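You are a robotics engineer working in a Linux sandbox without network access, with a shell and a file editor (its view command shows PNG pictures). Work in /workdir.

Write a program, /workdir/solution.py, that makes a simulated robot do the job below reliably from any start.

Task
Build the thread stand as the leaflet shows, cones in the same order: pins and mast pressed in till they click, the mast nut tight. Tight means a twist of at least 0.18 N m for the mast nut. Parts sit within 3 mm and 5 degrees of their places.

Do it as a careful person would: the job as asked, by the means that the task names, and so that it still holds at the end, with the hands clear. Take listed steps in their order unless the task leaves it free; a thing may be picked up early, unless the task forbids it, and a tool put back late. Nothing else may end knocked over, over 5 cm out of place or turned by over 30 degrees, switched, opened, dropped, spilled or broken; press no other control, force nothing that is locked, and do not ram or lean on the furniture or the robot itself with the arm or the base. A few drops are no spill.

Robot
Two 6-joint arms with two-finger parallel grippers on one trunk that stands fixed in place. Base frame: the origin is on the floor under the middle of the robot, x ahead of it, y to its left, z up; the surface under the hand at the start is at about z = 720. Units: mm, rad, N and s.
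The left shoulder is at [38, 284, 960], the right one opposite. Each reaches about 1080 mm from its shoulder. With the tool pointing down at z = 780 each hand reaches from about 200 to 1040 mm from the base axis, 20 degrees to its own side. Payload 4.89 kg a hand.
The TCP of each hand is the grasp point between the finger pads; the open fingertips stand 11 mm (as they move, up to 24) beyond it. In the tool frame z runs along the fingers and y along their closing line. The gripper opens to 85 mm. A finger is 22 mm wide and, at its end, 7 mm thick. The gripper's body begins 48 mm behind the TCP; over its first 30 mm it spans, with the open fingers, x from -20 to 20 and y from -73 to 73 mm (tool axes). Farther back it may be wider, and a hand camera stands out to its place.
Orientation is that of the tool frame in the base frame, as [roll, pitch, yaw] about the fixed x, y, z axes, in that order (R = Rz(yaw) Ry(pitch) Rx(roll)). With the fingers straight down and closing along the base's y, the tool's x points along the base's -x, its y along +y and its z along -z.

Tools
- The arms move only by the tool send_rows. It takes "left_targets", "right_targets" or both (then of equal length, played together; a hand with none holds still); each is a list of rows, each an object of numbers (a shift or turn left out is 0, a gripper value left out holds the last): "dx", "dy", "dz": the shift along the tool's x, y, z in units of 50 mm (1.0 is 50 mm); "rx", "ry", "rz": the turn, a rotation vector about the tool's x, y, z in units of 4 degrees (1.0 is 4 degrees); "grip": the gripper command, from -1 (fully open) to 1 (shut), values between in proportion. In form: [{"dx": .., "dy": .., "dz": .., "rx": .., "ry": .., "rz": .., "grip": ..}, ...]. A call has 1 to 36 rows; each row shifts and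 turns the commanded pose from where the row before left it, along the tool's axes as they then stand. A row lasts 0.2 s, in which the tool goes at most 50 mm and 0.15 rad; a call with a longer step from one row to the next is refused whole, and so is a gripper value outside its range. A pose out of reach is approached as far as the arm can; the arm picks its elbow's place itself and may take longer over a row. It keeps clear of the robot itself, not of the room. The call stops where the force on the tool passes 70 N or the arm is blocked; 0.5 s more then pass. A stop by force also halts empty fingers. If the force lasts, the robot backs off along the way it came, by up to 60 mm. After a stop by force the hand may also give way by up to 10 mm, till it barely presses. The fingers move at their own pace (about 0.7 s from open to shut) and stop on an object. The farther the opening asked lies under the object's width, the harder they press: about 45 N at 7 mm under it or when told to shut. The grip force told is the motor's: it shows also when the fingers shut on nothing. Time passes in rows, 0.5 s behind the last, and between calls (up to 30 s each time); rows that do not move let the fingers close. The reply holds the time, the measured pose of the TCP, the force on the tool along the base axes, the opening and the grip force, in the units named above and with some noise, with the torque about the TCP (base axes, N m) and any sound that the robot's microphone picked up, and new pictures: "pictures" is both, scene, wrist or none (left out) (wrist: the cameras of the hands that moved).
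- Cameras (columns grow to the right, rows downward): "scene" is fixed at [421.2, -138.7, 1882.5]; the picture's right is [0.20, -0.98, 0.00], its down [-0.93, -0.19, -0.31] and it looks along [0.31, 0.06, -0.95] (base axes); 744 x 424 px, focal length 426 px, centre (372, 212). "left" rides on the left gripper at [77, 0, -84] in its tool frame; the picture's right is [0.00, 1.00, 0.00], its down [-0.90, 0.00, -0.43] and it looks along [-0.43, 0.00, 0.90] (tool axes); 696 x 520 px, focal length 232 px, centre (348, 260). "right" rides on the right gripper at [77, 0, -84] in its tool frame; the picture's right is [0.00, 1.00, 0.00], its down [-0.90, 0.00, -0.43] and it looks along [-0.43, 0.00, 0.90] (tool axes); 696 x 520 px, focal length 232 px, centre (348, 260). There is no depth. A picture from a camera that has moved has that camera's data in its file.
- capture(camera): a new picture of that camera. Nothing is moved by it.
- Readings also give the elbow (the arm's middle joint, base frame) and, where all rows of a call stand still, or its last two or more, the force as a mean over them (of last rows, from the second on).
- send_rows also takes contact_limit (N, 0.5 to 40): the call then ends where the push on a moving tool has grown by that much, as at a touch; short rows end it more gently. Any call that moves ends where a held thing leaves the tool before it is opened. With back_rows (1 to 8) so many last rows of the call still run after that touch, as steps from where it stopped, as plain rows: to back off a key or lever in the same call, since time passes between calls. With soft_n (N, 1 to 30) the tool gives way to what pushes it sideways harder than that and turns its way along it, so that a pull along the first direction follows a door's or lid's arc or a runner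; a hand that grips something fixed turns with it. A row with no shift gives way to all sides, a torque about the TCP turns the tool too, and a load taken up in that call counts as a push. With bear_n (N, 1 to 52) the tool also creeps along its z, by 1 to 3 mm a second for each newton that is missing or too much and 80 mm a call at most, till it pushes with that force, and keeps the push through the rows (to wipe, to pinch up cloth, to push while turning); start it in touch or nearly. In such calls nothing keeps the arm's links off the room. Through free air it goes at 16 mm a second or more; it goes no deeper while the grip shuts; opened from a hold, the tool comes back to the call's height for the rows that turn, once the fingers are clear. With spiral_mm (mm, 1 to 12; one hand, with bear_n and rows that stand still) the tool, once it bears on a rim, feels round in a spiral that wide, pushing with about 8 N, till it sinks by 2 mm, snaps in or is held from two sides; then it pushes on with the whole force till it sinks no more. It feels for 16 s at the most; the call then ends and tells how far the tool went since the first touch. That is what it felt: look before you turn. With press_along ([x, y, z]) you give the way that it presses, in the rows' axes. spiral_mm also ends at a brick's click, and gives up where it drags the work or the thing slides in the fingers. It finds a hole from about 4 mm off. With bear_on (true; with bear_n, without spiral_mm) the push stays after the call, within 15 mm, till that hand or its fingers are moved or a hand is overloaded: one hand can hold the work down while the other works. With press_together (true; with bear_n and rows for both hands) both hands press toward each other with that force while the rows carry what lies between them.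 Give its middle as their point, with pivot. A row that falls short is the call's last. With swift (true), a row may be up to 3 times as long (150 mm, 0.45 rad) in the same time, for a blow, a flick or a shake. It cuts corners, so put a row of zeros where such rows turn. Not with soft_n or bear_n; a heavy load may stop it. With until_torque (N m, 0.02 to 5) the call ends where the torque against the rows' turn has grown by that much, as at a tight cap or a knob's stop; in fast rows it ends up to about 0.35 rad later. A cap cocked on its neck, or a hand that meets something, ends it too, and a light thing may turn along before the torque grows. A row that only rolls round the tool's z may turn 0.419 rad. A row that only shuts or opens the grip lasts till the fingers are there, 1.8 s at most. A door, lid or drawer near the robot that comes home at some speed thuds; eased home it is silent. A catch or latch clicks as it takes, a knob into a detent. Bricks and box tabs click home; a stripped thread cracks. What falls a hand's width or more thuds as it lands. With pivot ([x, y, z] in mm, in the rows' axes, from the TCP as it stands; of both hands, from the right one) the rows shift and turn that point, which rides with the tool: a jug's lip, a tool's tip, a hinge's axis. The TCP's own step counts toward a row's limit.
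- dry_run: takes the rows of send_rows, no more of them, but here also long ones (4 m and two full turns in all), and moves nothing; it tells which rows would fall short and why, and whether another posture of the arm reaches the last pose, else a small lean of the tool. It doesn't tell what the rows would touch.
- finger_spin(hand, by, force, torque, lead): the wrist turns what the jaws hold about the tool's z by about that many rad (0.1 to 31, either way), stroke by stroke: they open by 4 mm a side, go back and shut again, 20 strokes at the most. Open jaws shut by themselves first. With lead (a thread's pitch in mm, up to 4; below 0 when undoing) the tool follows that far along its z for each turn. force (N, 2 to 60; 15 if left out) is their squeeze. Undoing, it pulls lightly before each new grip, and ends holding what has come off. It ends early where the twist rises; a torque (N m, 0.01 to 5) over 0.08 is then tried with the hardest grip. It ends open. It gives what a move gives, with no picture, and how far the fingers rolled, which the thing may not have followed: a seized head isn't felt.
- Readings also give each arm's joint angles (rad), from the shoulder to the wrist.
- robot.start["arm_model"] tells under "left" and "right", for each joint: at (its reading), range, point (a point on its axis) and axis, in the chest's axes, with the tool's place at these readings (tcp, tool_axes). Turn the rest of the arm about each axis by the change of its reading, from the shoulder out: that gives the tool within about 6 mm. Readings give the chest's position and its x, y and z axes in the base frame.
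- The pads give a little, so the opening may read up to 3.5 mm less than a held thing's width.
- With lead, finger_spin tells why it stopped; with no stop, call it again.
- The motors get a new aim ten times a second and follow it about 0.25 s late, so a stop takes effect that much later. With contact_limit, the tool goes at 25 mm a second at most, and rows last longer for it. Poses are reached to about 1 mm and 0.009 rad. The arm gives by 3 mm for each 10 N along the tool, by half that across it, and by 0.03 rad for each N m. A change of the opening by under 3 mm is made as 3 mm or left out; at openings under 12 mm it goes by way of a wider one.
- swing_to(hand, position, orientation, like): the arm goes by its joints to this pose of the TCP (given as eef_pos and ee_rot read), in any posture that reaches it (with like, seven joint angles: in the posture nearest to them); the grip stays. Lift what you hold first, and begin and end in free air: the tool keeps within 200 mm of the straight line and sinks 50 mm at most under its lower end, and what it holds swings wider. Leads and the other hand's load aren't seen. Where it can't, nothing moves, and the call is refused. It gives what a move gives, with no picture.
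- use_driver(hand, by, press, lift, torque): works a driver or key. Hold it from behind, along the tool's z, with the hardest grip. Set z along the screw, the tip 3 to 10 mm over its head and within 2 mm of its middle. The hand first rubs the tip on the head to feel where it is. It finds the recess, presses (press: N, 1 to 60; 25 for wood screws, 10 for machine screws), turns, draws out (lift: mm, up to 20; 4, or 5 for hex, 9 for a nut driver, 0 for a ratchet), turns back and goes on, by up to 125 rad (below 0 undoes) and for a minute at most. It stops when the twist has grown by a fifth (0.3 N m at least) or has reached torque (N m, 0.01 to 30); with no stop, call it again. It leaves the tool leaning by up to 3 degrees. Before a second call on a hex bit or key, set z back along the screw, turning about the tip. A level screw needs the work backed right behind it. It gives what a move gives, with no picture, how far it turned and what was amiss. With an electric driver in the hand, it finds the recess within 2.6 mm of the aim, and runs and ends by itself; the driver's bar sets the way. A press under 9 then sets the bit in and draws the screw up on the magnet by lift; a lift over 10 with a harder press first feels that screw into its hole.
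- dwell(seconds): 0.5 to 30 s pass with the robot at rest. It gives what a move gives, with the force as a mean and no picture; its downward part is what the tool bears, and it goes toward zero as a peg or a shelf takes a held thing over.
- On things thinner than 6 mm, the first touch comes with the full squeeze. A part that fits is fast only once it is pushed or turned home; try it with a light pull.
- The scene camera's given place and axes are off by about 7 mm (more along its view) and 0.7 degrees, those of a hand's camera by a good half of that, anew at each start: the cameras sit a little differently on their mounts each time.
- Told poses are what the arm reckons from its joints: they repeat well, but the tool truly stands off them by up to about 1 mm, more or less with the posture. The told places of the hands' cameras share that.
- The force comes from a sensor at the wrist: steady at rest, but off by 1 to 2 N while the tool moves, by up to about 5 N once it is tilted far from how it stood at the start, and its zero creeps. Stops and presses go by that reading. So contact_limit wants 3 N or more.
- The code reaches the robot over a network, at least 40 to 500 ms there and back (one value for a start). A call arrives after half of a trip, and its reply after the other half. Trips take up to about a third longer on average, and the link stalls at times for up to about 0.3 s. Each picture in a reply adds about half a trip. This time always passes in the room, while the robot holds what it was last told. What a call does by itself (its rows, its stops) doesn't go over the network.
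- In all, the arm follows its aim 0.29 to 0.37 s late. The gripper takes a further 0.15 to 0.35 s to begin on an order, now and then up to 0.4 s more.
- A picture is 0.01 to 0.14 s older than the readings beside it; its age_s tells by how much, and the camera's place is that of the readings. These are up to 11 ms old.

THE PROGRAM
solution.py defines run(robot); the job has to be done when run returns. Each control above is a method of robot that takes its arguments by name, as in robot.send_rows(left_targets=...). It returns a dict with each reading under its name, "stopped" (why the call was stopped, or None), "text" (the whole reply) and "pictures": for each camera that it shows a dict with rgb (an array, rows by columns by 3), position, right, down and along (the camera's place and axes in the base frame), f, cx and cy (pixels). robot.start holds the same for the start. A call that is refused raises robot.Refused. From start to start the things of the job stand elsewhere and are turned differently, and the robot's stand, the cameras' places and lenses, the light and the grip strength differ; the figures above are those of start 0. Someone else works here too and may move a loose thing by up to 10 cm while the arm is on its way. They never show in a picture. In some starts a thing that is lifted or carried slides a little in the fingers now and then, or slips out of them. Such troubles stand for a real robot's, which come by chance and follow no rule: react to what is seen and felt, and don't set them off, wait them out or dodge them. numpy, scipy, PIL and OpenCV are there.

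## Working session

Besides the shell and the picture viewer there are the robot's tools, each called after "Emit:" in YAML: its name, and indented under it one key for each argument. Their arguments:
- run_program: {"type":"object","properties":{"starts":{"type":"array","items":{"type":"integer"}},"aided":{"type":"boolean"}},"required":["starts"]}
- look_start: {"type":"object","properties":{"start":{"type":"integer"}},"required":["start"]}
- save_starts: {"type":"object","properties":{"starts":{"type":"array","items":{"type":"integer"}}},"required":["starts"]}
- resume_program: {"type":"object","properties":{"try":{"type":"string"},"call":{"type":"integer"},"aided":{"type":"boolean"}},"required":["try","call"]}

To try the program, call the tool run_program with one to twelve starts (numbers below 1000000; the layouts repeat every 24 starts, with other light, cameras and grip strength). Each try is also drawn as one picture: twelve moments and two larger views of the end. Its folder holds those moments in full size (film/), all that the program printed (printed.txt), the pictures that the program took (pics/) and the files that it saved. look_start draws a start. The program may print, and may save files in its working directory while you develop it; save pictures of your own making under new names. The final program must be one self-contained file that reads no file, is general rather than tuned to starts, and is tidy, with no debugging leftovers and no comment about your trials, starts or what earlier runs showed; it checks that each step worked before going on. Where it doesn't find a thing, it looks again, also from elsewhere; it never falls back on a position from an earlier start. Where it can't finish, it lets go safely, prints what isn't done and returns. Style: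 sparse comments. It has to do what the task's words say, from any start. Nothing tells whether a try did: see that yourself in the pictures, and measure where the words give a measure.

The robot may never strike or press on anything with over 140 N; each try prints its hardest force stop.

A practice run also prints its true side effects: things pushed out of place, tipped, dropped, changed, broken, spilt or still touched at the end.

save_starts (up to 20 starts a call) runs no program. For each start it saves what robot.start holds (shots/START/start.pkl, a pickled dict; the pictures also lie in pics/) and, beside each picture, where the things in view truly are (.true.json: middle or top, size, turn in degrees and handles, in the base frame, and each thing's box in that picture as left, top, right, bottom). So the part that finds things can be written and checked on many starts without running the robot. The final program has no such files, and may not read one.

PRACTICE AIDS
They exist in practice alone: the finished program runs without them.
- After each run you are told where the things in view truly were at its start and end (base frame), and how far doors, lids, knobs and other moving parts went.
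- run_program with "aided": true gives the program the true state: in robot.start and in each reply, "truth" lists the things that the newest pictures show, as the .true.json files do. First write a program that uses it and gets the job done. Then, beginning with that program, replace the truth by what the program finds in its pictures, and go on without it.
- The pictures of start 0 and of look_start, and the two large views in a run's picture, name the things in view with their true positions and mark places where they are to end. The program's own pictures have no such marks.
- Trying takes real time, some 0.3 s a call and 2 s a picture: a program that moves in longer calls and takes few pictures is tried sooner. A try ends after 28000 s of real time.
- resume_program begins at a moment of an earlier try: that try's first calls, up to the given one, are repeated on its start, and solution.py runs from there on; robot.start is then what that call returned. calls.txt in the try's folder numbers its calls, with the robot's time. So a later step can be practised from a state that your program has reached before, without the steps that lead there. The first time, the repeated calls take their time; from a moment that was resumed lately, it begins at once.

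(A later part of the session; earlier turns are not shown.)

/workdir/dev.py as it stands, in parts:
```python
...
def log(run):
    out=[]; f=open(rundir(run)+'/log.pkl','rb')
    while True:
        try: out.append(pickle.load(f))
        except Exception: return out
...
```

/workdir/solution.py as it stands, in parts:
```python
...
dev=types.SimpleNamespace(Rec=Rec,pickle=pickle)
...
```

```bash
cd /workdir && sed -n 371,700p src/f_job.py; ps aux | grep python | head
```

```text
        self.carry(arm, moved(holding(arm, seat, yaw, fitting.hover), aside))
        view = self.look(arm)
        self.locate(seat, view)
        place = copy.copy(seat)
        if seat.kind in BENEATH:
            kind, level = BENEATH[seat.kind]
            expected = Thing(kind, seat.p + UP * (level - fitting.level), seat.R)
            found, match = fit([view], expected, (5, 3, 2, 1.5), leeway=(3, 3, 1))
            note("under", expected, found.p - expected.p, match)  #DEV
            if match > 0.55 and apart(found.p, expected.p) < 5:
                place.p = place.p + found.p - expected.p
        self.move(arm, holding(arm, place, yaw, fitting.hover))
        arm.idle_force = arm.force
        if not self.move(arm, holding(arm, place, yaw, fitting.entry + 5), contact_limit=5):
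            arm.settle(place.p, arm.held.p)

    def peck(self, arm, seat, sure=False):
        """One try at the seat; returns how high over it the load stops."""
        height = self.lower(arm, seat)
        if seat.kind in PRESSED:
            self.push(arm, 20 if sure or height < SEATS[seat.kind].caught else 14)
        return arm.load().p[2] - seat.p[2]

    def insert(self, arm, seat):
        """Lets the load down, trying round the aim till it clicks or sinks in. It may have slid in the fingers."""
        fitting, aim, tries = SEATS[seat.kind], arm.aim.copy(), []
        for ahead, aside in PECKS:
            q = moved(aim, spin(aim[3]) @ [ahead, aside, 0] * fitting.step)
            if tries:
                self.move(arm, moved(arm.aim, UP * (aim[2] - arm.aim[2])), q)
            tries.append((self.peck(arm, seat), q))
            if arm.clicked or seat.kind is not PIN and tries[-1][0] < fitting.caught:
                return
            aim[2] = max(aim[2], arm.p[2] + 4 + fitting.entry * (seat.kind in PRESSED))
            low, q = min(tries, key=lambda t: t[0])
            if low < -15:
                break
            if max(height for height, _ in tries) - low > fitting.dip:
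                if low < tries[-1][0]:
                    self.move(arm, moved(arm.aim, UP * (aim[2] - arm.aim[2])), np.r_[q[:2], aim[2:]])
                if self.peck(arm, seat, True) < low + fitting.dip / 2:
                    return
        self.move(arm, moved(arm.aim, UP * (aim[2] - arm.aim[2] + 10)))
        raise Trouble(f"the {seat} did not find its way into its place")

    def press(self, seat):
        """Presses a pin or the mast home with shut fingertips; returns whether it is home."""
        top, ways = seat.at(0, 0, seat.kind.height), []
        for arm in self.arms:
            yaws = arm.bearing(top) + np.radians(np.arange(-180, 181, 12))
            q = np.array([np.r_[top + UP * fingertip(0), yaw, 0] for yaw in yaws])
            others = self.bench.having([t for t in self.bench.things if apart(t.p, top) > 6 or t.kind is BASE])
            cost = others.rate(arm, np.stack([q, moved(q, 20 * UP)]), 0)
            ways.append(Way(cost.min(), arm, q=q[cost.argmin()]))
        way = cheapest(ways)
        if way.cost == np.inf:
            return False
        arm = way.arm
        self.go(arm, moved(way.q, 20 * UP), 0)
        arm.settle(top)
        arm.clicked = False
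        touched = self.move(arm, moved(arm.aim, -25 * UP), contact_limit=5)
        if touched:
            self.push(arm, 36)
            self.push(arm, 12)
        home = touched and (arm.clicked or abs(arm.p[2] - way.q[2]) < 1.2)
        self.move(arm, moved(way.q, 20 * UP))
        return home

    def screw(self, arm, way, most, **options):
        """Turns the nut till the twist rises; returns how far the fingers rolled and why they stopped."""
        rolled, stopped = 0.0, None
        while not stopped and rolled < most:
            reply = arm.read(self.robot.finger_spin(hand=arm.side, by=12 * way, force=20, lead=float(way), **options))
            rolled, stopped = rolled + max(abs(reply["fingers rolled"]), 1), reply["stopped"]
            note("spin", arm.p, arm.q[3], rolled, stopped, reply.get("heard"))  #DEV
        arm.sync()
        return rolled, str(stopped)

    def tighten(self, arm):
        """Returns whether the nut ran down its whole thread and came tight; if not, it is undone."""
        arm.held = None
        rolled, stopped = self.screw(arm, 1, 70, torque=NUT_TORQUE)
        tight = rolled > 25 and "rose to the torque" in stopped
        if not tight:
            self.screw(arm, -1, 44)
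        return tight

    def mount(self, arm):
        bench, kind = self.bench, arm.held.kind
        seats = [seat for seat in self.seats_for(bench.seats[0].kind) if str(seat) == str(arm.held)]
        way = cheapest(w for seat in seats for w in bench.ways(arm, seat, [arm.hold], True))
        self.attempts += 1
        if way.cost == np.inf or self.attempts > 2:
            return self.get_rid(arm)
        seat = way.part
        bench.failed.append(way.q)
        try:
            self.approach(way)
            self.insert(arm, seat)
        except Trouble:
            if not (kind in PRESSED and arm.clicked):
                raise
        bench.failed.pop()
        home = self.tighten(arm) if kind is NUT else arm.clicked
        standing = Thing(kind, seat.p, seat.R, seat.colour, self.base)
        bench.things.append(standing)
        self.release(arm, seat)
        if kind in PRESSED:
            home = home or self.press(seat)
        elif kind is not NUT:
            bench.things.remove(standing)
            found, match = fit([self.look(arm)], seat, (4, 2.5, 1.5))
            note("verify", seat, found.p - seat.p, wrap(found.yaw - seat.yaw) * 100, match)  #DEV
            home = match > 0.45 and apart(found.p, seat.p) < 4.5
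        if not home:
            raise Trouble(f"the {seat} is not home")
        bench.things = [thing for thing in bench.things if thing is not standing]
        bench.fill(seat)

    # ---- making room and reach

    def get_rid(self, arm):
        spots = self.bench.free_spots(arm.load(), self.views)
        way = cheapest(w for spot in spots for w in self.bench.ways(arm, spot, [arm.hold], True))
        if way.cost == np.inf:
            raise Trouble(f"there is no room to put the {arm.held} down")
        self.put_down(way)

    def set_aside(self, part, later, worth=np.inf):
        """Moves a part to a free spot from which it can be taken to its seat later, if that costs less than worth."""
        later, options = later.having([t for t in later.things if t is not part]), []
        for spot in self.bench.free_spots(part, self.views):
            there = self.bench.transfer(self.arms, [part], [spot])
            if total_cost(there) < np.inf:
                onward = total_cost(later.transfer(self.arms, [spot], self.seats_for(part.kind)))
                if part.axis[2] < -0.9:  # upside down: laying it on its side is a step forward
                    onward = min(onward, 50)
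                if onward < worth:
                    options.append((total_cost(there) + onward + 8 * needs_standing(spot), there))
        if options:
            cost, (take, give) = min(options, key=lambda option: option[0])
            note("aside", part, give.part.p, cost, take.arm.side, take.q, give.q)  #DEV
            self.pick(take)
            self.attempts = 0
            self.put_down(give)
        return bool(options)

    def make_room(self, part):
        """Moves the loose part that is most in the way of taking this one."""
        bench = self.bench
        others = [t for kind in PARTS for t in bench.loose(kind) if t is not part]
        cleared = bench.having([t for t in bench.things if t not in others])
        way = cheapest(w for arm in self.arms for w in cleared.ways(arm, part, holds_for(part.kind)))
        if way.cost == np.inf or not others:
            return False
        path = np.stack([way.q, backed_off(way.q, 70)])
        other = min(others, key=lambda t: bench.having([t]).clearance(way.arm, path, way.hold[0].opening).min())
        note("make room", other)  #DEV
        return self.set_aside(other, bench)

    def shove(self, part):
        """Pushes a part that no grip can get at out into the open."""
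        shoves = [shove for arm in self.arms for shove in self.bench.shoves(arm, part)]
        way, stroke = min(shoves, key=lambda shove: shove[0].cost, default=(Way(np.inf), None))
        note("shove", part, way.cost, way.arm and way.arm.side, way.q, stroke)  #DEV
        if way.cost == np.inf:
            return False
        arm = way.arm
        self.reach_for(way, 0)
        self.bench.things.remove(part)
        self.doubt = True
        self.move(arm, moved(arm.aim, stroke), contact_limit=8)
        clear = moved(arm.aim, -4 * unit(stroke))
        self.move(arm, clear, moved(clear, 70 * UP))
        return True

    def draw_base_near(self):
        """Slides the base a little if no hand could stand upright over the mast."""
        base, bench = self.base, self.bench
        others = [t for t in bench.things if t is not base and t.on is not base]

        def stretch(shift):
            top = base.p + shift + UP * 294
            return min(arm.links(np.r_[top, arm.bearing(top), 0])["stretch"] for arm in self.arms)

        if stretch(0) < MAX_STRETCH - 1.5:
            return False
        shifts = sorted((np.array([x, y, 0]) for x in range(-120, 1, 4) for y in range(-120, 121, 4)), key=norm)
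        shift = next((s for s in shifts
                      if stretch(s) < MAX_STRETCH - 8 and min(t.distance(base.skin + s).min() for t in others) > 6), None)
        way = cheapest(w for arm in self.arms for w in bench.ways(arm, base, holds_for(BASE)))
        note("drag", shift, way.cost)  #DEV
        if shift is None or way.cost == np.inf:
            return False
        arm = way.arm
        self.grasp(way)
        self.move(arm, moved(arm.aim, shift * (1 + 2 / norm(shift))), step=6)
        self.move(arm, arm.q)
        arm.jaws(44)
        self.move(arm, backed_off(arm.aim, 70))
        bench.put(base, base.shifted(shift))
        self.doubt = True
        return True

    def clear_ahead(self, kind):
        """Moves a part now if it would be hard to get at once the stand is built up."""
        bench = self.bench
        before = [seat for seat in bench.seats if PARTS.index(seat.kind) < PARTS.index(kind)]
        later = bench.having([t for t in bench.things if t.mounted or all(t.kind is not s.kind for s in before)] + before)
        for part in bench.loose(kind) if before else ():
            cost = total_cost(later.transfer(self.arms, [part], self.seats_for(kind)))
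            if cost > 9:
                return self.set_aside(part, later, cost - 4)
        return False

    # ---- deciding

    def next_part(self):
        bench, kind = self.bench, self.bench.seats[0].kind
        for seat in self.missing():
            if seat.kind is kind:
                raise Trouble(f"the {seat} was not found")
        if self.prepared_for is not kind:
            if self.draw_base_near() or self.clear_ahead(GUIDE) or self.clear_ahead(NUT):
                return
            self.prepared_for = kind
        parts = [part for part in bench.loose(kind) if part in self.strays][:1] or bench.loose(kind)
        take, give = bench.transfer(self.arms, parts, self.seats_for(kind))
        note("====", kind.name, take.cost, give.cost, take.arm and take.arm.side, take.q, give.q)  #DEV
        part = take.part or parts[0]
        if (take.part is None or needs_standing(part)) and self.set_aside(part, bench):
            return
        if take.part is None:
            if self.make_room(part) or self.shove(part):
                return
            bench.things.remove(part)
            self.duds.append(part.middle)
            raise Trouble(f"the {part} is out of reach")
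        self.pick(take)
        self.attempts = 0

    def step(self):
        for arm in self.arms:
            if arm.table is None:
                return self.check_camera(arm)
            if arm.held:
                return self.mount(arm)
        if not self.stock:
            self.take_stock()
        elif self.doubt:
            self.review()
        else:
            return self.next_part()
        self.doubt = False

    def build(self):
        """Works till the stand is built or nothing helps any more; returns what last went wrong."""
        idle, trouble = 0, None
        while self.bench.seats and idle < PATIENCE and self.futile < SEARCHES:
            left = len(self.bench.seats)
            try:
                self.step()
            except Trouble as caught:
                note("TROUBLE", caught)  #DEV
                trouble, self.doubt = caught, True
            if len(self.bench.seats) < left:
                idle, self.doubt = 0, False
            else:
                idle += 1
        return trouble

    def let_go(self):
        for arm in self.arms:
            try:
                if arm.held:
                    self.get_rid(arm)
                self.park(arm)
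            except Trouble as trouble:
                print(f"The {arm.side} hand could not withdraw: {trouble}.")


def run(robot):
    robot = dev.Rec(robot)  #DEV
    global REC; REC = robot  #DEV
    job = Job(robot)
    trouble = job.build()
    job.let_go()
    if job.bench.seats:
        print(f"Not finished: {trouble}. Still to mount: {', '.join(map(str, job.bench.seats))}.")
        robot.capture(camera="scene")  #DEV
agent     9896  0.0  0.0   4320  2696 ?        S    23:31   0:00 grep python
```

```bash
cd /workdir && cat dev.py | head -60; grep -n "LOST\|left the" runs/025_start13[57]/notes.txt runs/025_start141/notes.txt | cut -c1-260; grep -n "reach\|TROUBLE" runs/025_start143/notes.txt | grep -B1 "met something" | cut -c1-260; tail -22 runs/025_start135/notes.txt | cut -c1-300
```

```text
"""dev helpers: recording robot, loading logs"""
import pickle, json, glob, os, sys, numpy as np, cv2
class Rec:
    def __init__(s,robot):
        s.r=robot; s.start=robot.start; s.Refused=robot.Refused; s.f=open('log.pkl','wb'); s.n=0; s.clock=0; s.put('start',{},robot.start)
    def put(s,name,kw,rep):
        rep=dict(rep)
        if rep.get('pictures'):
            rep['pictures']={k:{**p,'rgb':cv2.imencode('.png',p['rgb'])[1]} for k,p in rep['pictures'].items()}
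        pickle.dump((name,kw,rep),s.f); s.f.flush()
    def __getattr__(s,name):
        fn=getattr(s.r,name)
        def call(**kw):
            rep=fn(**kw); s.n+=1; s.clock=rep.get('clock',s.clock); s.put(name,kw,rep); return rep
        return call
def rundir(run):
    return run if os.path.isdir(str(run)) else glob.glob(f'/workdir/runs/{int(run):03d}_*')[0]
def log(run):
    out=[]; f=open(rundir(run)+'/log.pkl','rb')
    while True:
        try: out.append(pickle.load(f))
        except Exception: return out
def pic(p):
    return {**p,'rgb':cv2.imdecode(p['rgb'],1)}
runs/025_start135/notes.txt:150:459 t787 stop stopped in row 2 (right hand): the held thing left the tool; the commanded pose is now the [ 906.5 -469.8  959.4] [-3.3  0.   1.4]
runs/025_start135/notes.txt:151:460 t789 LOST mast [ 918.  -468.7  784.8] 4.40 0.00 None
runs/025_start137/notes.txt:65:229 t362 stop stopped in row 1 (right hand): the held thing left the tool; the commanded pose is now the [ 795.6 -281.9  770.5] [-1.2  0.5 -0.3]
runs/025_start137/notes.txt:66:229 t362 TROUBLE the right arm was stopped: stopped in row 1 (right hand): the held thing left the tool; the commanded pose is now the measured one
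runs/025_start137/notes.txt:119:351 t564 LOST brown cone [904.5 156.7 739.8] 16.50 0.00 None
runs/025_start137/notes.txt:129:413 t703 stop stopped in row 4 (left hand): the held thing left the tool; the commanded pose is now the  [873.8 156.6 922.7] [-0.7  1.3 -0.3]
runs/025_start137/notes.txt:130:414 t705 LOST brown cone [874.9 156.6 796.4] 16.00 0.10 None
runs/025_start141/notes.txt:65:221 t368 stop stopped in row 1 (right hand): the held thing left the tool; the commanded pose is now the [ 779.4 -320.2  770.9] [ 0.2 -0.1 -0.5]
runs/025_start141/notes.txt:66:221 t368 TROUBLE the right arm was stopped: stopped in row 1 (right hand): the held thing left the tool; the commanded pose is now the measured one
runs/025_start141/notes.txt:84:266 t446 stop stopped in row 15 (left hand): the held thing left the tool; the commanded pose is now the [681.7 190.5 811.2] [-0.2 -0.2 -0.5]
runs/025_start141/notes.txt:85:267 t447 LOST holder [681.  191.1 760.9] 10.30 0.10 None
runs/025_start141/notes.txt:146:447 t750 stop stopped in row 14 (left hand): the held thing left the tool; the commanded pose is now the [852.2  51.8 888. ] [-0.7  0.4 -0.9]
runs/025_start141/notes.txt:147:448 t751 LOST yellow cone [858.8  49.3 760. ] 16.80 0.00 None
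170:566 t1178 reach guide right [ 629.5 -128.9  746.8   -0.8    0.2] [-4.5 -1.3  0.2] False [ 0.  -0.3 -0.1]
171:567 t1179 TROUBLE the hand met something on its way to the guide
456 t783 reach mast right [ 906.7 -470.9  901.     0.     0.8] [-0.4  1.  -0.6] False [-3.1 -0.5  0.8]
458 t786 grasp mast 18.10 42.80 [-3.4 -0.7  1.3]
459 t787 stop stopped in row 2 (right hand): the held thing left the tool; the commanded pose is now the [ 906.5 -469.8  959.4] [-3.3  0.   1.4]
460 t789 LOST mast [ 918.  -468.7  784.8] 4.40 0.00 None
461 t790 TROUBLE the mast slipped out of the fingers
501 t853 guesses mast [(array([829., -83., 750.]), 1.01), (array([828.,  24., 750.]), 0.98), (array([835.,  43., 754.]), 0.84), (array([836., 109., 744.]), 0.66), (array([ 918., -471.,  844.]), 0.64), (array([ 831., -231.,  746.]), 0.63)]
510 t902 recognised mast [821.4 -49.2 750. ] [0.03, 1.0, 0.0] 0.19 1.01 False
519 t932 recognised mast [832.5 -17.7 748.9] [-0.03, -1.0, 0.02] 0.21 0.98 False
529 t975 recognised mast [832.1 -19.3 754. ] [-0.0, -1.0, 0.0] 0.30 0.84 False
554 t1034 guesses mast [(array([ 950., -387.,  731.]), 1.28), (array([789.,  31., 749.]), 1.17), (array([ 987., -264.,  731.]), 1.14), (array([ 987., -452.,  731.]), 1.13), (array([ 918., -471.,  844.]), 1.09), (array([763., -87., 749.]), 1.04)]
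563 t1086 recognised mast [ 944.2 -310.8  731. ] [-0.01, 1.0, 0.02] 0.25 1.28 False
573 t1116 recognised mast [796.8 -15.9 749. ] [-0.02, 1.0, 0.02] 0.34 1.17 False
584 t1153 recognised mast [ 989.4 -219.9  731. ] [-0.03, -1.0, 0.02] 0.22 1.14 False
584 t1153 stock [('base', array([797., -30.])), ('nut', array([ 803., -568.])), ('guide', array([710., -52.])), ('mast', array([ 799., -134.]))] missing []
584 t1153 ==== mast inf inf None None None
584 t1153 shove mast inf None None None
584 t1153 TROUBLE the mast is out of reach
622 t1230 guesses mast [(array([ 958., -422.,  754.]), 0.77), (array([802., -86., 763.]), 0.7), (array([ 961., -453.,  731.]), 0.5), (array([ 915., -471.,  844.]), 0.49), (array([ 992., -524.,  731.]), 0.46), (array([797.,  26., 760.]), 0.41)]
631 t1279 recognised mast [ 959.2 -456.8  754. ] [0.14, -0.96, -0.22] 0.19 0.77 False
640 t1304 recognised mast [ 802.9 -105.5  758.7] [0.04, -0.99, -0.13] 0.30 0.70 False
644 t1324 stop stopped in row 16 (right hand): the force on the tool passed its limit at 283 N (the readi [ 907.6 -464.7  841.3] [-2.5  0.2 -6.9]
644 t1324 TROUBLE the right arm was stopped: stopped in row 16 (right hand): the force on the tool passed its limit at 283 N (the readings are from after the stop); the commanded pose is now the measured one
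```

```bash
cd /workdir && cat h.py t32.py t42.py rp.py; cat rp1.log; ls cases | grep 025
```

```text
from core import *
KINDS={k.name:k for k in (BASE,RACK,BOARD,PEDESTAL,CRADLE,TRESTLE,LEAFLET,PIN,PAD,HOLDER,CONE,MAST,GUIDE,NUT)}
TRUE={'pin':'spool pin','pad':'pad','holder':'holder','cone':'thread cone','mast':'mast','guide':'guide','nut':'nut'}
def things(ds,pool=None):
    out=[Thing(KINDS[d['kind']],d['p'].copy(),d['R'].copy(),d['colour'],None,d['mounted']) for d in ds]
    for t,d in zip(out,ds):
        if d['on']: t.on=next(o for o in (pool or out) if o.kind.name==d['on'])
    return out
def bench_of(c):
    b=Bench(); b.z,b.wall=c['z'],c['wall']; b.things=things(c['things']); b.seats=things(c['seats'],b.things); return b
def truth_of(c,L,b,lo,hi):
    """true centres of unaccounted parts of the wanted kind"""
    w=c['wanted']; out={}
    for i in range(lo,min(hi+1,len(L))):
        for t in L[i][2].get('truth',[]):
            if TRUE[w['kind']] in t['name'] and w['colour'] in t['name'] and 'board' not in t['name'] and not(w['kind']=='mast' and 'nut' in t['name']) and 'cradle' not in t['name']:
                p=np.array(t['centre'],float)
                if all(norm(p-k.middle)>8 for k in b.all(KINDS[w['kind']])): out[tuple(np.round(p/10))]=(p,t.get('tilt'))
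    return list(out.values())
def load_cases(pattern='*'):
    for f in sorted(glob.glob(f'/workdir/cases/{pattern}.pkl')):
        cs=pickle.load(open(f,'rb'))
        if not cs: continue
        L,view,z=replay(cs[0]['run'])
        for k,c in enumerate(cs): yield k,c,L,view
# leads and close recognition for each stray search; argv: pattern, [cases]
from h import *
import sys,core,os
cv2.setNumThreads(1)
pat=sys.argv[1]; only=[int(a) for a in sys.argv[2:]]
last=None
for k,c,L,view in load_cases(pat):
    if only and k not in only: continue
    if not c['earlier'] or os.environ.get('KIND',c['wanted']['kind'])!=c['wanted']['kind']: continue
    b=bench_of(c); hi=max([c['n']]+[i for _,ids in c['inspections'] for i in ids])
    tr=truth_of(c,L,b,c['views'][0],hi)
    MANUAL={('024_start122',3):(906,-69,727),('024_start120',6):(973,-108,727)}
    if c['wanted']['kind'] in('mast','nut'): tr=[(np.array(MANUAL[c['run'],k]),0)] if (c['run'],k) in MANUAL else [(things([{**c['adopted'],'on':None}])[0].middle,0)] if c['adopted'] and not c['adopted']['on'] and c['run']!='024_start122' else []
    if not only and (not tr or last is not None and len(tr)==1 and norm(tr[0][0]-last)<3): continue
    if tr: last=tr[0][0]
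    j=Job(FakeRobot(L[0][2])); j.bench=b; j.stock=things(c['stock']); j.base=b.one(BASE)
    wanted=[s for s in b.seats if s.kind.name==c['wanted']['kind'] and s.colour==c['wanted']['colour']][0]
    views=[view(i) for i in c['views']]; earlier=[view(i) for i in c['earlier']]
    log=[]
    def inspect(t):
        lead,ids=min(c['inspections'],key=lambda x:apart(things([{**x[0],'on':None}])[0].middle,t.middle))
        d=apart(things([{**lead,'on':None}])[0].middle,t.middle)
        return [view(i) for i in ids] if d<70 else nearest(views,t.middle)
    err=lambda p: min([norm(p-t[0]) for t in tr],default=-1)
    def note(*a):
        if a[0]=='guesses': log.append('leads '+' '.join(f'{s:.2f}@{err(p):.0f}' for p,s in a[2][:5]))
        if a[0]=='recognised': log.append(f'rec {a[4]:.2f}@{err(a[2]):.0f} t{np.degrees(np.arccos(a[3][2])):.0f}')
    core.note=note; j.inspect=inspect; j.adopt=lambda p: log.append(f'ADOPT@{err(p.middle):.1f}')
    t0=time.time(); j.seek(wanted,views,earlier)
    print(c['run'][-3:],k,c['wanted']['colour'],c['wanted']['kind'],[t[1] for t in tr],*log,f'{time.time()-t0:.0f}s',flush=True)
from core import *
L,view,z=replay('025_start135')
ids=[i for i in range(462,555) if L[i][0]=='capture']
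p=np.array([918,-471,z+6]); ims=[]; t=Thing(MAST,p)
vs=sorted([(i,view(i)) for i in ids],key=lambda v:norm(v[1].eye-t.middle)+1e3*(not v[1].shows(t.middle)))[:6]
for i,v in vs: ims.append(overlay(v,[t],400,pad=40,text=str(i)))
save(ims,3)
# replays a logged run with the source that made it; dumps every stray search to cases/
import sys,os,glob,pickle,numpy as np,dev
run,srcdir=sys.argv[1],sys.argv[2]; d=glob.glob(f'/workdir/runs/{run}')[0]; L=dev.log(d)
os.makedirs(f'/workdir/tmp/{run}',exist_ok=True); os.chdir(f'/workdir/tmp/{run}')
G={'__name__':'sol'}
import types; mod=types.ModuleType('sol'); sys.modules['sol']=mod; G=mod.__dict__
for f in sorted(glob.glob(f'/workdir/{srcdir}/[a-y]_*.py')): exec(compile(open(f).read(),f,'exec'),G)
for f in sys.argv[3:]: exec(compile(open('/workdir/'+f).read(),f,'exec'),G)
class End(Exception): pass
class R:
    def __init__(s): s.start=L[0][2]; s.n=0; s.clock=0; s.Refused=KeyError
    def __getattr__(s,name):
        def call(**kw):
            s.n+=1
            if s.n>=len(L): raise End('log ended')
            if L[s.n][0]!=name: raise End(f'diverged at {s.n}')
            rep=dict(L[s.n][2]); s.clock=rep.get('clock',s.clock)
            if rep.get('pictures'): rep['pictures']={k:dev.pic(p) for k,p in rep['pictures'].items()}
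            return rep
        return call
rob=R(); G['REC']=rob; G['note']=lambda *a:None; G['dev']=dev
_look=G['Hands'].look
def look(self,arm):
    v=_look(self,arm); v.n=rob.n; return v
G['Hands'].look=look
plain=lambda t:dict(kind=t.kind.name,p=t.p.copy(),R=t.R.copy(),colour=t.colour,mounted=t.mounted,on=t.on.kind.name if t.on else None)
cases=[]; S=G['Stocktaker']; _seek=S.seek; _insp=S.inspect; _adopt=S.adopt
def seek(self,wanted,views,earlier):
    b=self.bench
    cases.append(dict(run=run,n=rob.n,wanted=plain(wanted),things=[plain(t) for t in b.things],seats=[plain(t) for t in b.seats],stock=[plain(t) for t in self.stock],z=b.z,wall=b.wall,views=[v.n for v in views],earlier=[v.n for v in earlier],inspections=[],adopted=None))
    _seek(self,wanted,views,earlier)
def inspect(self,thing):
    vs=_insp(self,thing); cases[-1]['inspections'].append((plain(thing),[v.n for v in vs])); return vs
def adopt(self,part):
    cases[-1]['adopted']=plain(part); _adopt(self,part)
S.seek,S.inspect,S.adopt=seek,inspect,adopt
job=G['Job'](rob)
try: job.build()
except Exception as e: print(run,'ended',repr(e),rob.n,len(L))
os.makedirs('/workdir/cases',exist_ok=True); pickle.dump(cases,open(f'/workdir/cases/{run}.pkl','wb')); print(run,len(cases),'cases')
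025_start135 ended End('log ended') 645 645
025_start135 4 cases
025_start135.pkl
```

```bash
cd /workdir && cat > t50.py <<'E'
import dev,numpy as np
L=dev.log('runs/025_start143')
for i in range(562,569):
    n,kw,r=L[i]
    rows=kw.get('right_targets') or kw.get('left_targets') or []
    print(i,n,len(rows),{k:v for k,v in kw.items() if 'targets' not in k},r.get('right_eef_pos'),r.get('right_ee_rot'),r.get('right_ft_force'),r.get('stopped'),r.get('clock'))
    if rows: print('   ',np.round(sum(np.array([x.get(k,0) for k in('dx','dy','dz','rx','ry','rz')]) for x in rows)*[50,50,50,4,4,4],1))
print(L[566][2]['text'][:900])
E
python t50.py; sed -n 160,178p runs/025_start143/notes.txt | cut -c1-200
```

```text
562 capture 0 {'camera': 'right'} None None None None None
563 send_rows 8 {} [626.6, -129.2, 817.1] [-3.128, 0.164, 2.365] [-0.1, -0.2, -0.5] None 1172.3
    [3.810e+01 1.000e-01 2.174e+02 0.000e+00 0.000e+00 0.000e+00]
564 capture 0 {'camera': 'right'} None None None None None
565 send_rows 1 {} [626.4, -130.5, 802.4] [-3.129, 0.164, 2.356] [0.1, 0.1, -0.4] None 1174.2
    [ 2.4 -0.5 14.8  0.1 -0.   0.4]
566 send_rows 2 {'contact_limit': 6} [625.0, -130.2, 747.0] [-3.129, 0.164, 2.356] [0.0, -0.3, -0.1] None 1177.5
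    [ 9.6 -0.  54.2  0.   0.   0. ]
567 send_rows 2 {} [626.4, -129.8, 816.6] [-3.129, 0.164, 2.356] [-0.2, -0.3, -0.7] None 1178.9
    [-12.2   0.  -68.9   0.    0.    0. ]
568 send_rows 15 {} [482.3, -600.6, 1093.9] [-3.141, -0.014, -3.138] [-0.1, 0.3, -0.6] None 1183.0
    [ -89.8 -477.9 -259.8   -4.    10.   -45.2]
clock: 1177.5
left_eef_pos: [482.1, 600.2, 1090.4]
left_ee_rot: [3.14, 0.002, 3.136]
left_ft_force: [-0.3, 0.7, 1.3]
left_wrist_torque: [-0.08, -0.08, 0.0]
left_grip_width: 42.0
left_gripper_force: 0.0
left_joint angles: [-0.7, -0.119, 0.0, 1.817, 1.702, 1.571, -0.705]
left_elbow: [25.8, 382.1, 1382.2]
right_eef_pos: [625.0, -130.2, 747.0]
right_ee_rot: [-3.129, 0.164, 2.356]
right_ft_force: [0.0, -0.3, -0.1]
right_wrist_torque: [0.04, -0.01, 0.0]
right_grip_width: 42.5
right_gripper_force: 0.0
right_joint angles: [0.319, 0.689, 0.0, 1.785, 2.538, 1.723, 1.101]
right_elbow: [314.9, -328.1, 1287.9]
right joints allow a turn about the tool's z of: [1.92, -4.014]
chest position: [-0.1, -0.1, 960.2]
chest axes: [[1.0, 0.0, 0.0], [0.0, 1.0, 0.0], [0.0, 0.0, 1.0]]
533 t1114 reach mast right [ 956.  -474.7  901.    -0.1    0.8] [ 0.9 -1.  -0.1] False [-1.1 -0.4 -0.9]
535 t1116 grasp mast 18.00 42.70 [-0.9 -0.4 -0.4]
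538 t1125 locate base [ 0.7 -0.7  0. ] -1.10 0.59
538 t1125 under socket [-0.5 -0.8  0. ] 0.73
545 t1138 lower [ 0.3 -0.7  0.9] [-1.  -1.  -0.5] False
546 t1140 push [820.6 -38.4 914.4] [-0.6 -0.5 -0.7] False
558 t1162 push [832.  -38.2 999.4] [-0.9 -0.7  3.4] True
559 t1163 ==== guide 0.46 0.51 right [ 629.7 -128.4  746.8   -0.8    0.2] [831.1 -39.7 973.3   1.6   0.2]
562 t1169 locate guide [-0.1 -0.5  0. ] -0.85 1.00
564 t1172 locate guide [-0.2  0.   0. ] 0.06 1.00
566 t1178 reach guide right [ 629.5 -128.9  746.8   -0.8    0.2] [-4.5 -1.3  0.2] False [ 0.  -0.3 -0.1]
567 t1179 TROUBLE the hand met something on its way to the guide
607 t1254 stock [('base', array([832., -38.])), ('nut', array([ 864., -561.])), ('guide', array([ 631., -131.]))] missing []
607 t1254 ==== guide 0.56 0.51 right [ 632.7 -132.2  746.8    2.3    0.2] [831.5 -40.3 973.3   1.6   0.2]
612 t1268 locate guide [ 0.2 -0.6  0. ] -0.03 1.00
614 t1271 locate guide [0.2 0.2 0. ] -0.03 1.00
616 t1276 reach guide right [ 633.1 -132.6  746.8    2.3    0.2] [-1.8 -0.3 -0.3] False [-0.7  0.1  0.5]
618 t1279 grasp guide 22.00 43.10 [-0.7 -0.4  0.7]
621 t1286 locate base [-1.  0.  0.] -0.01 0.62
```

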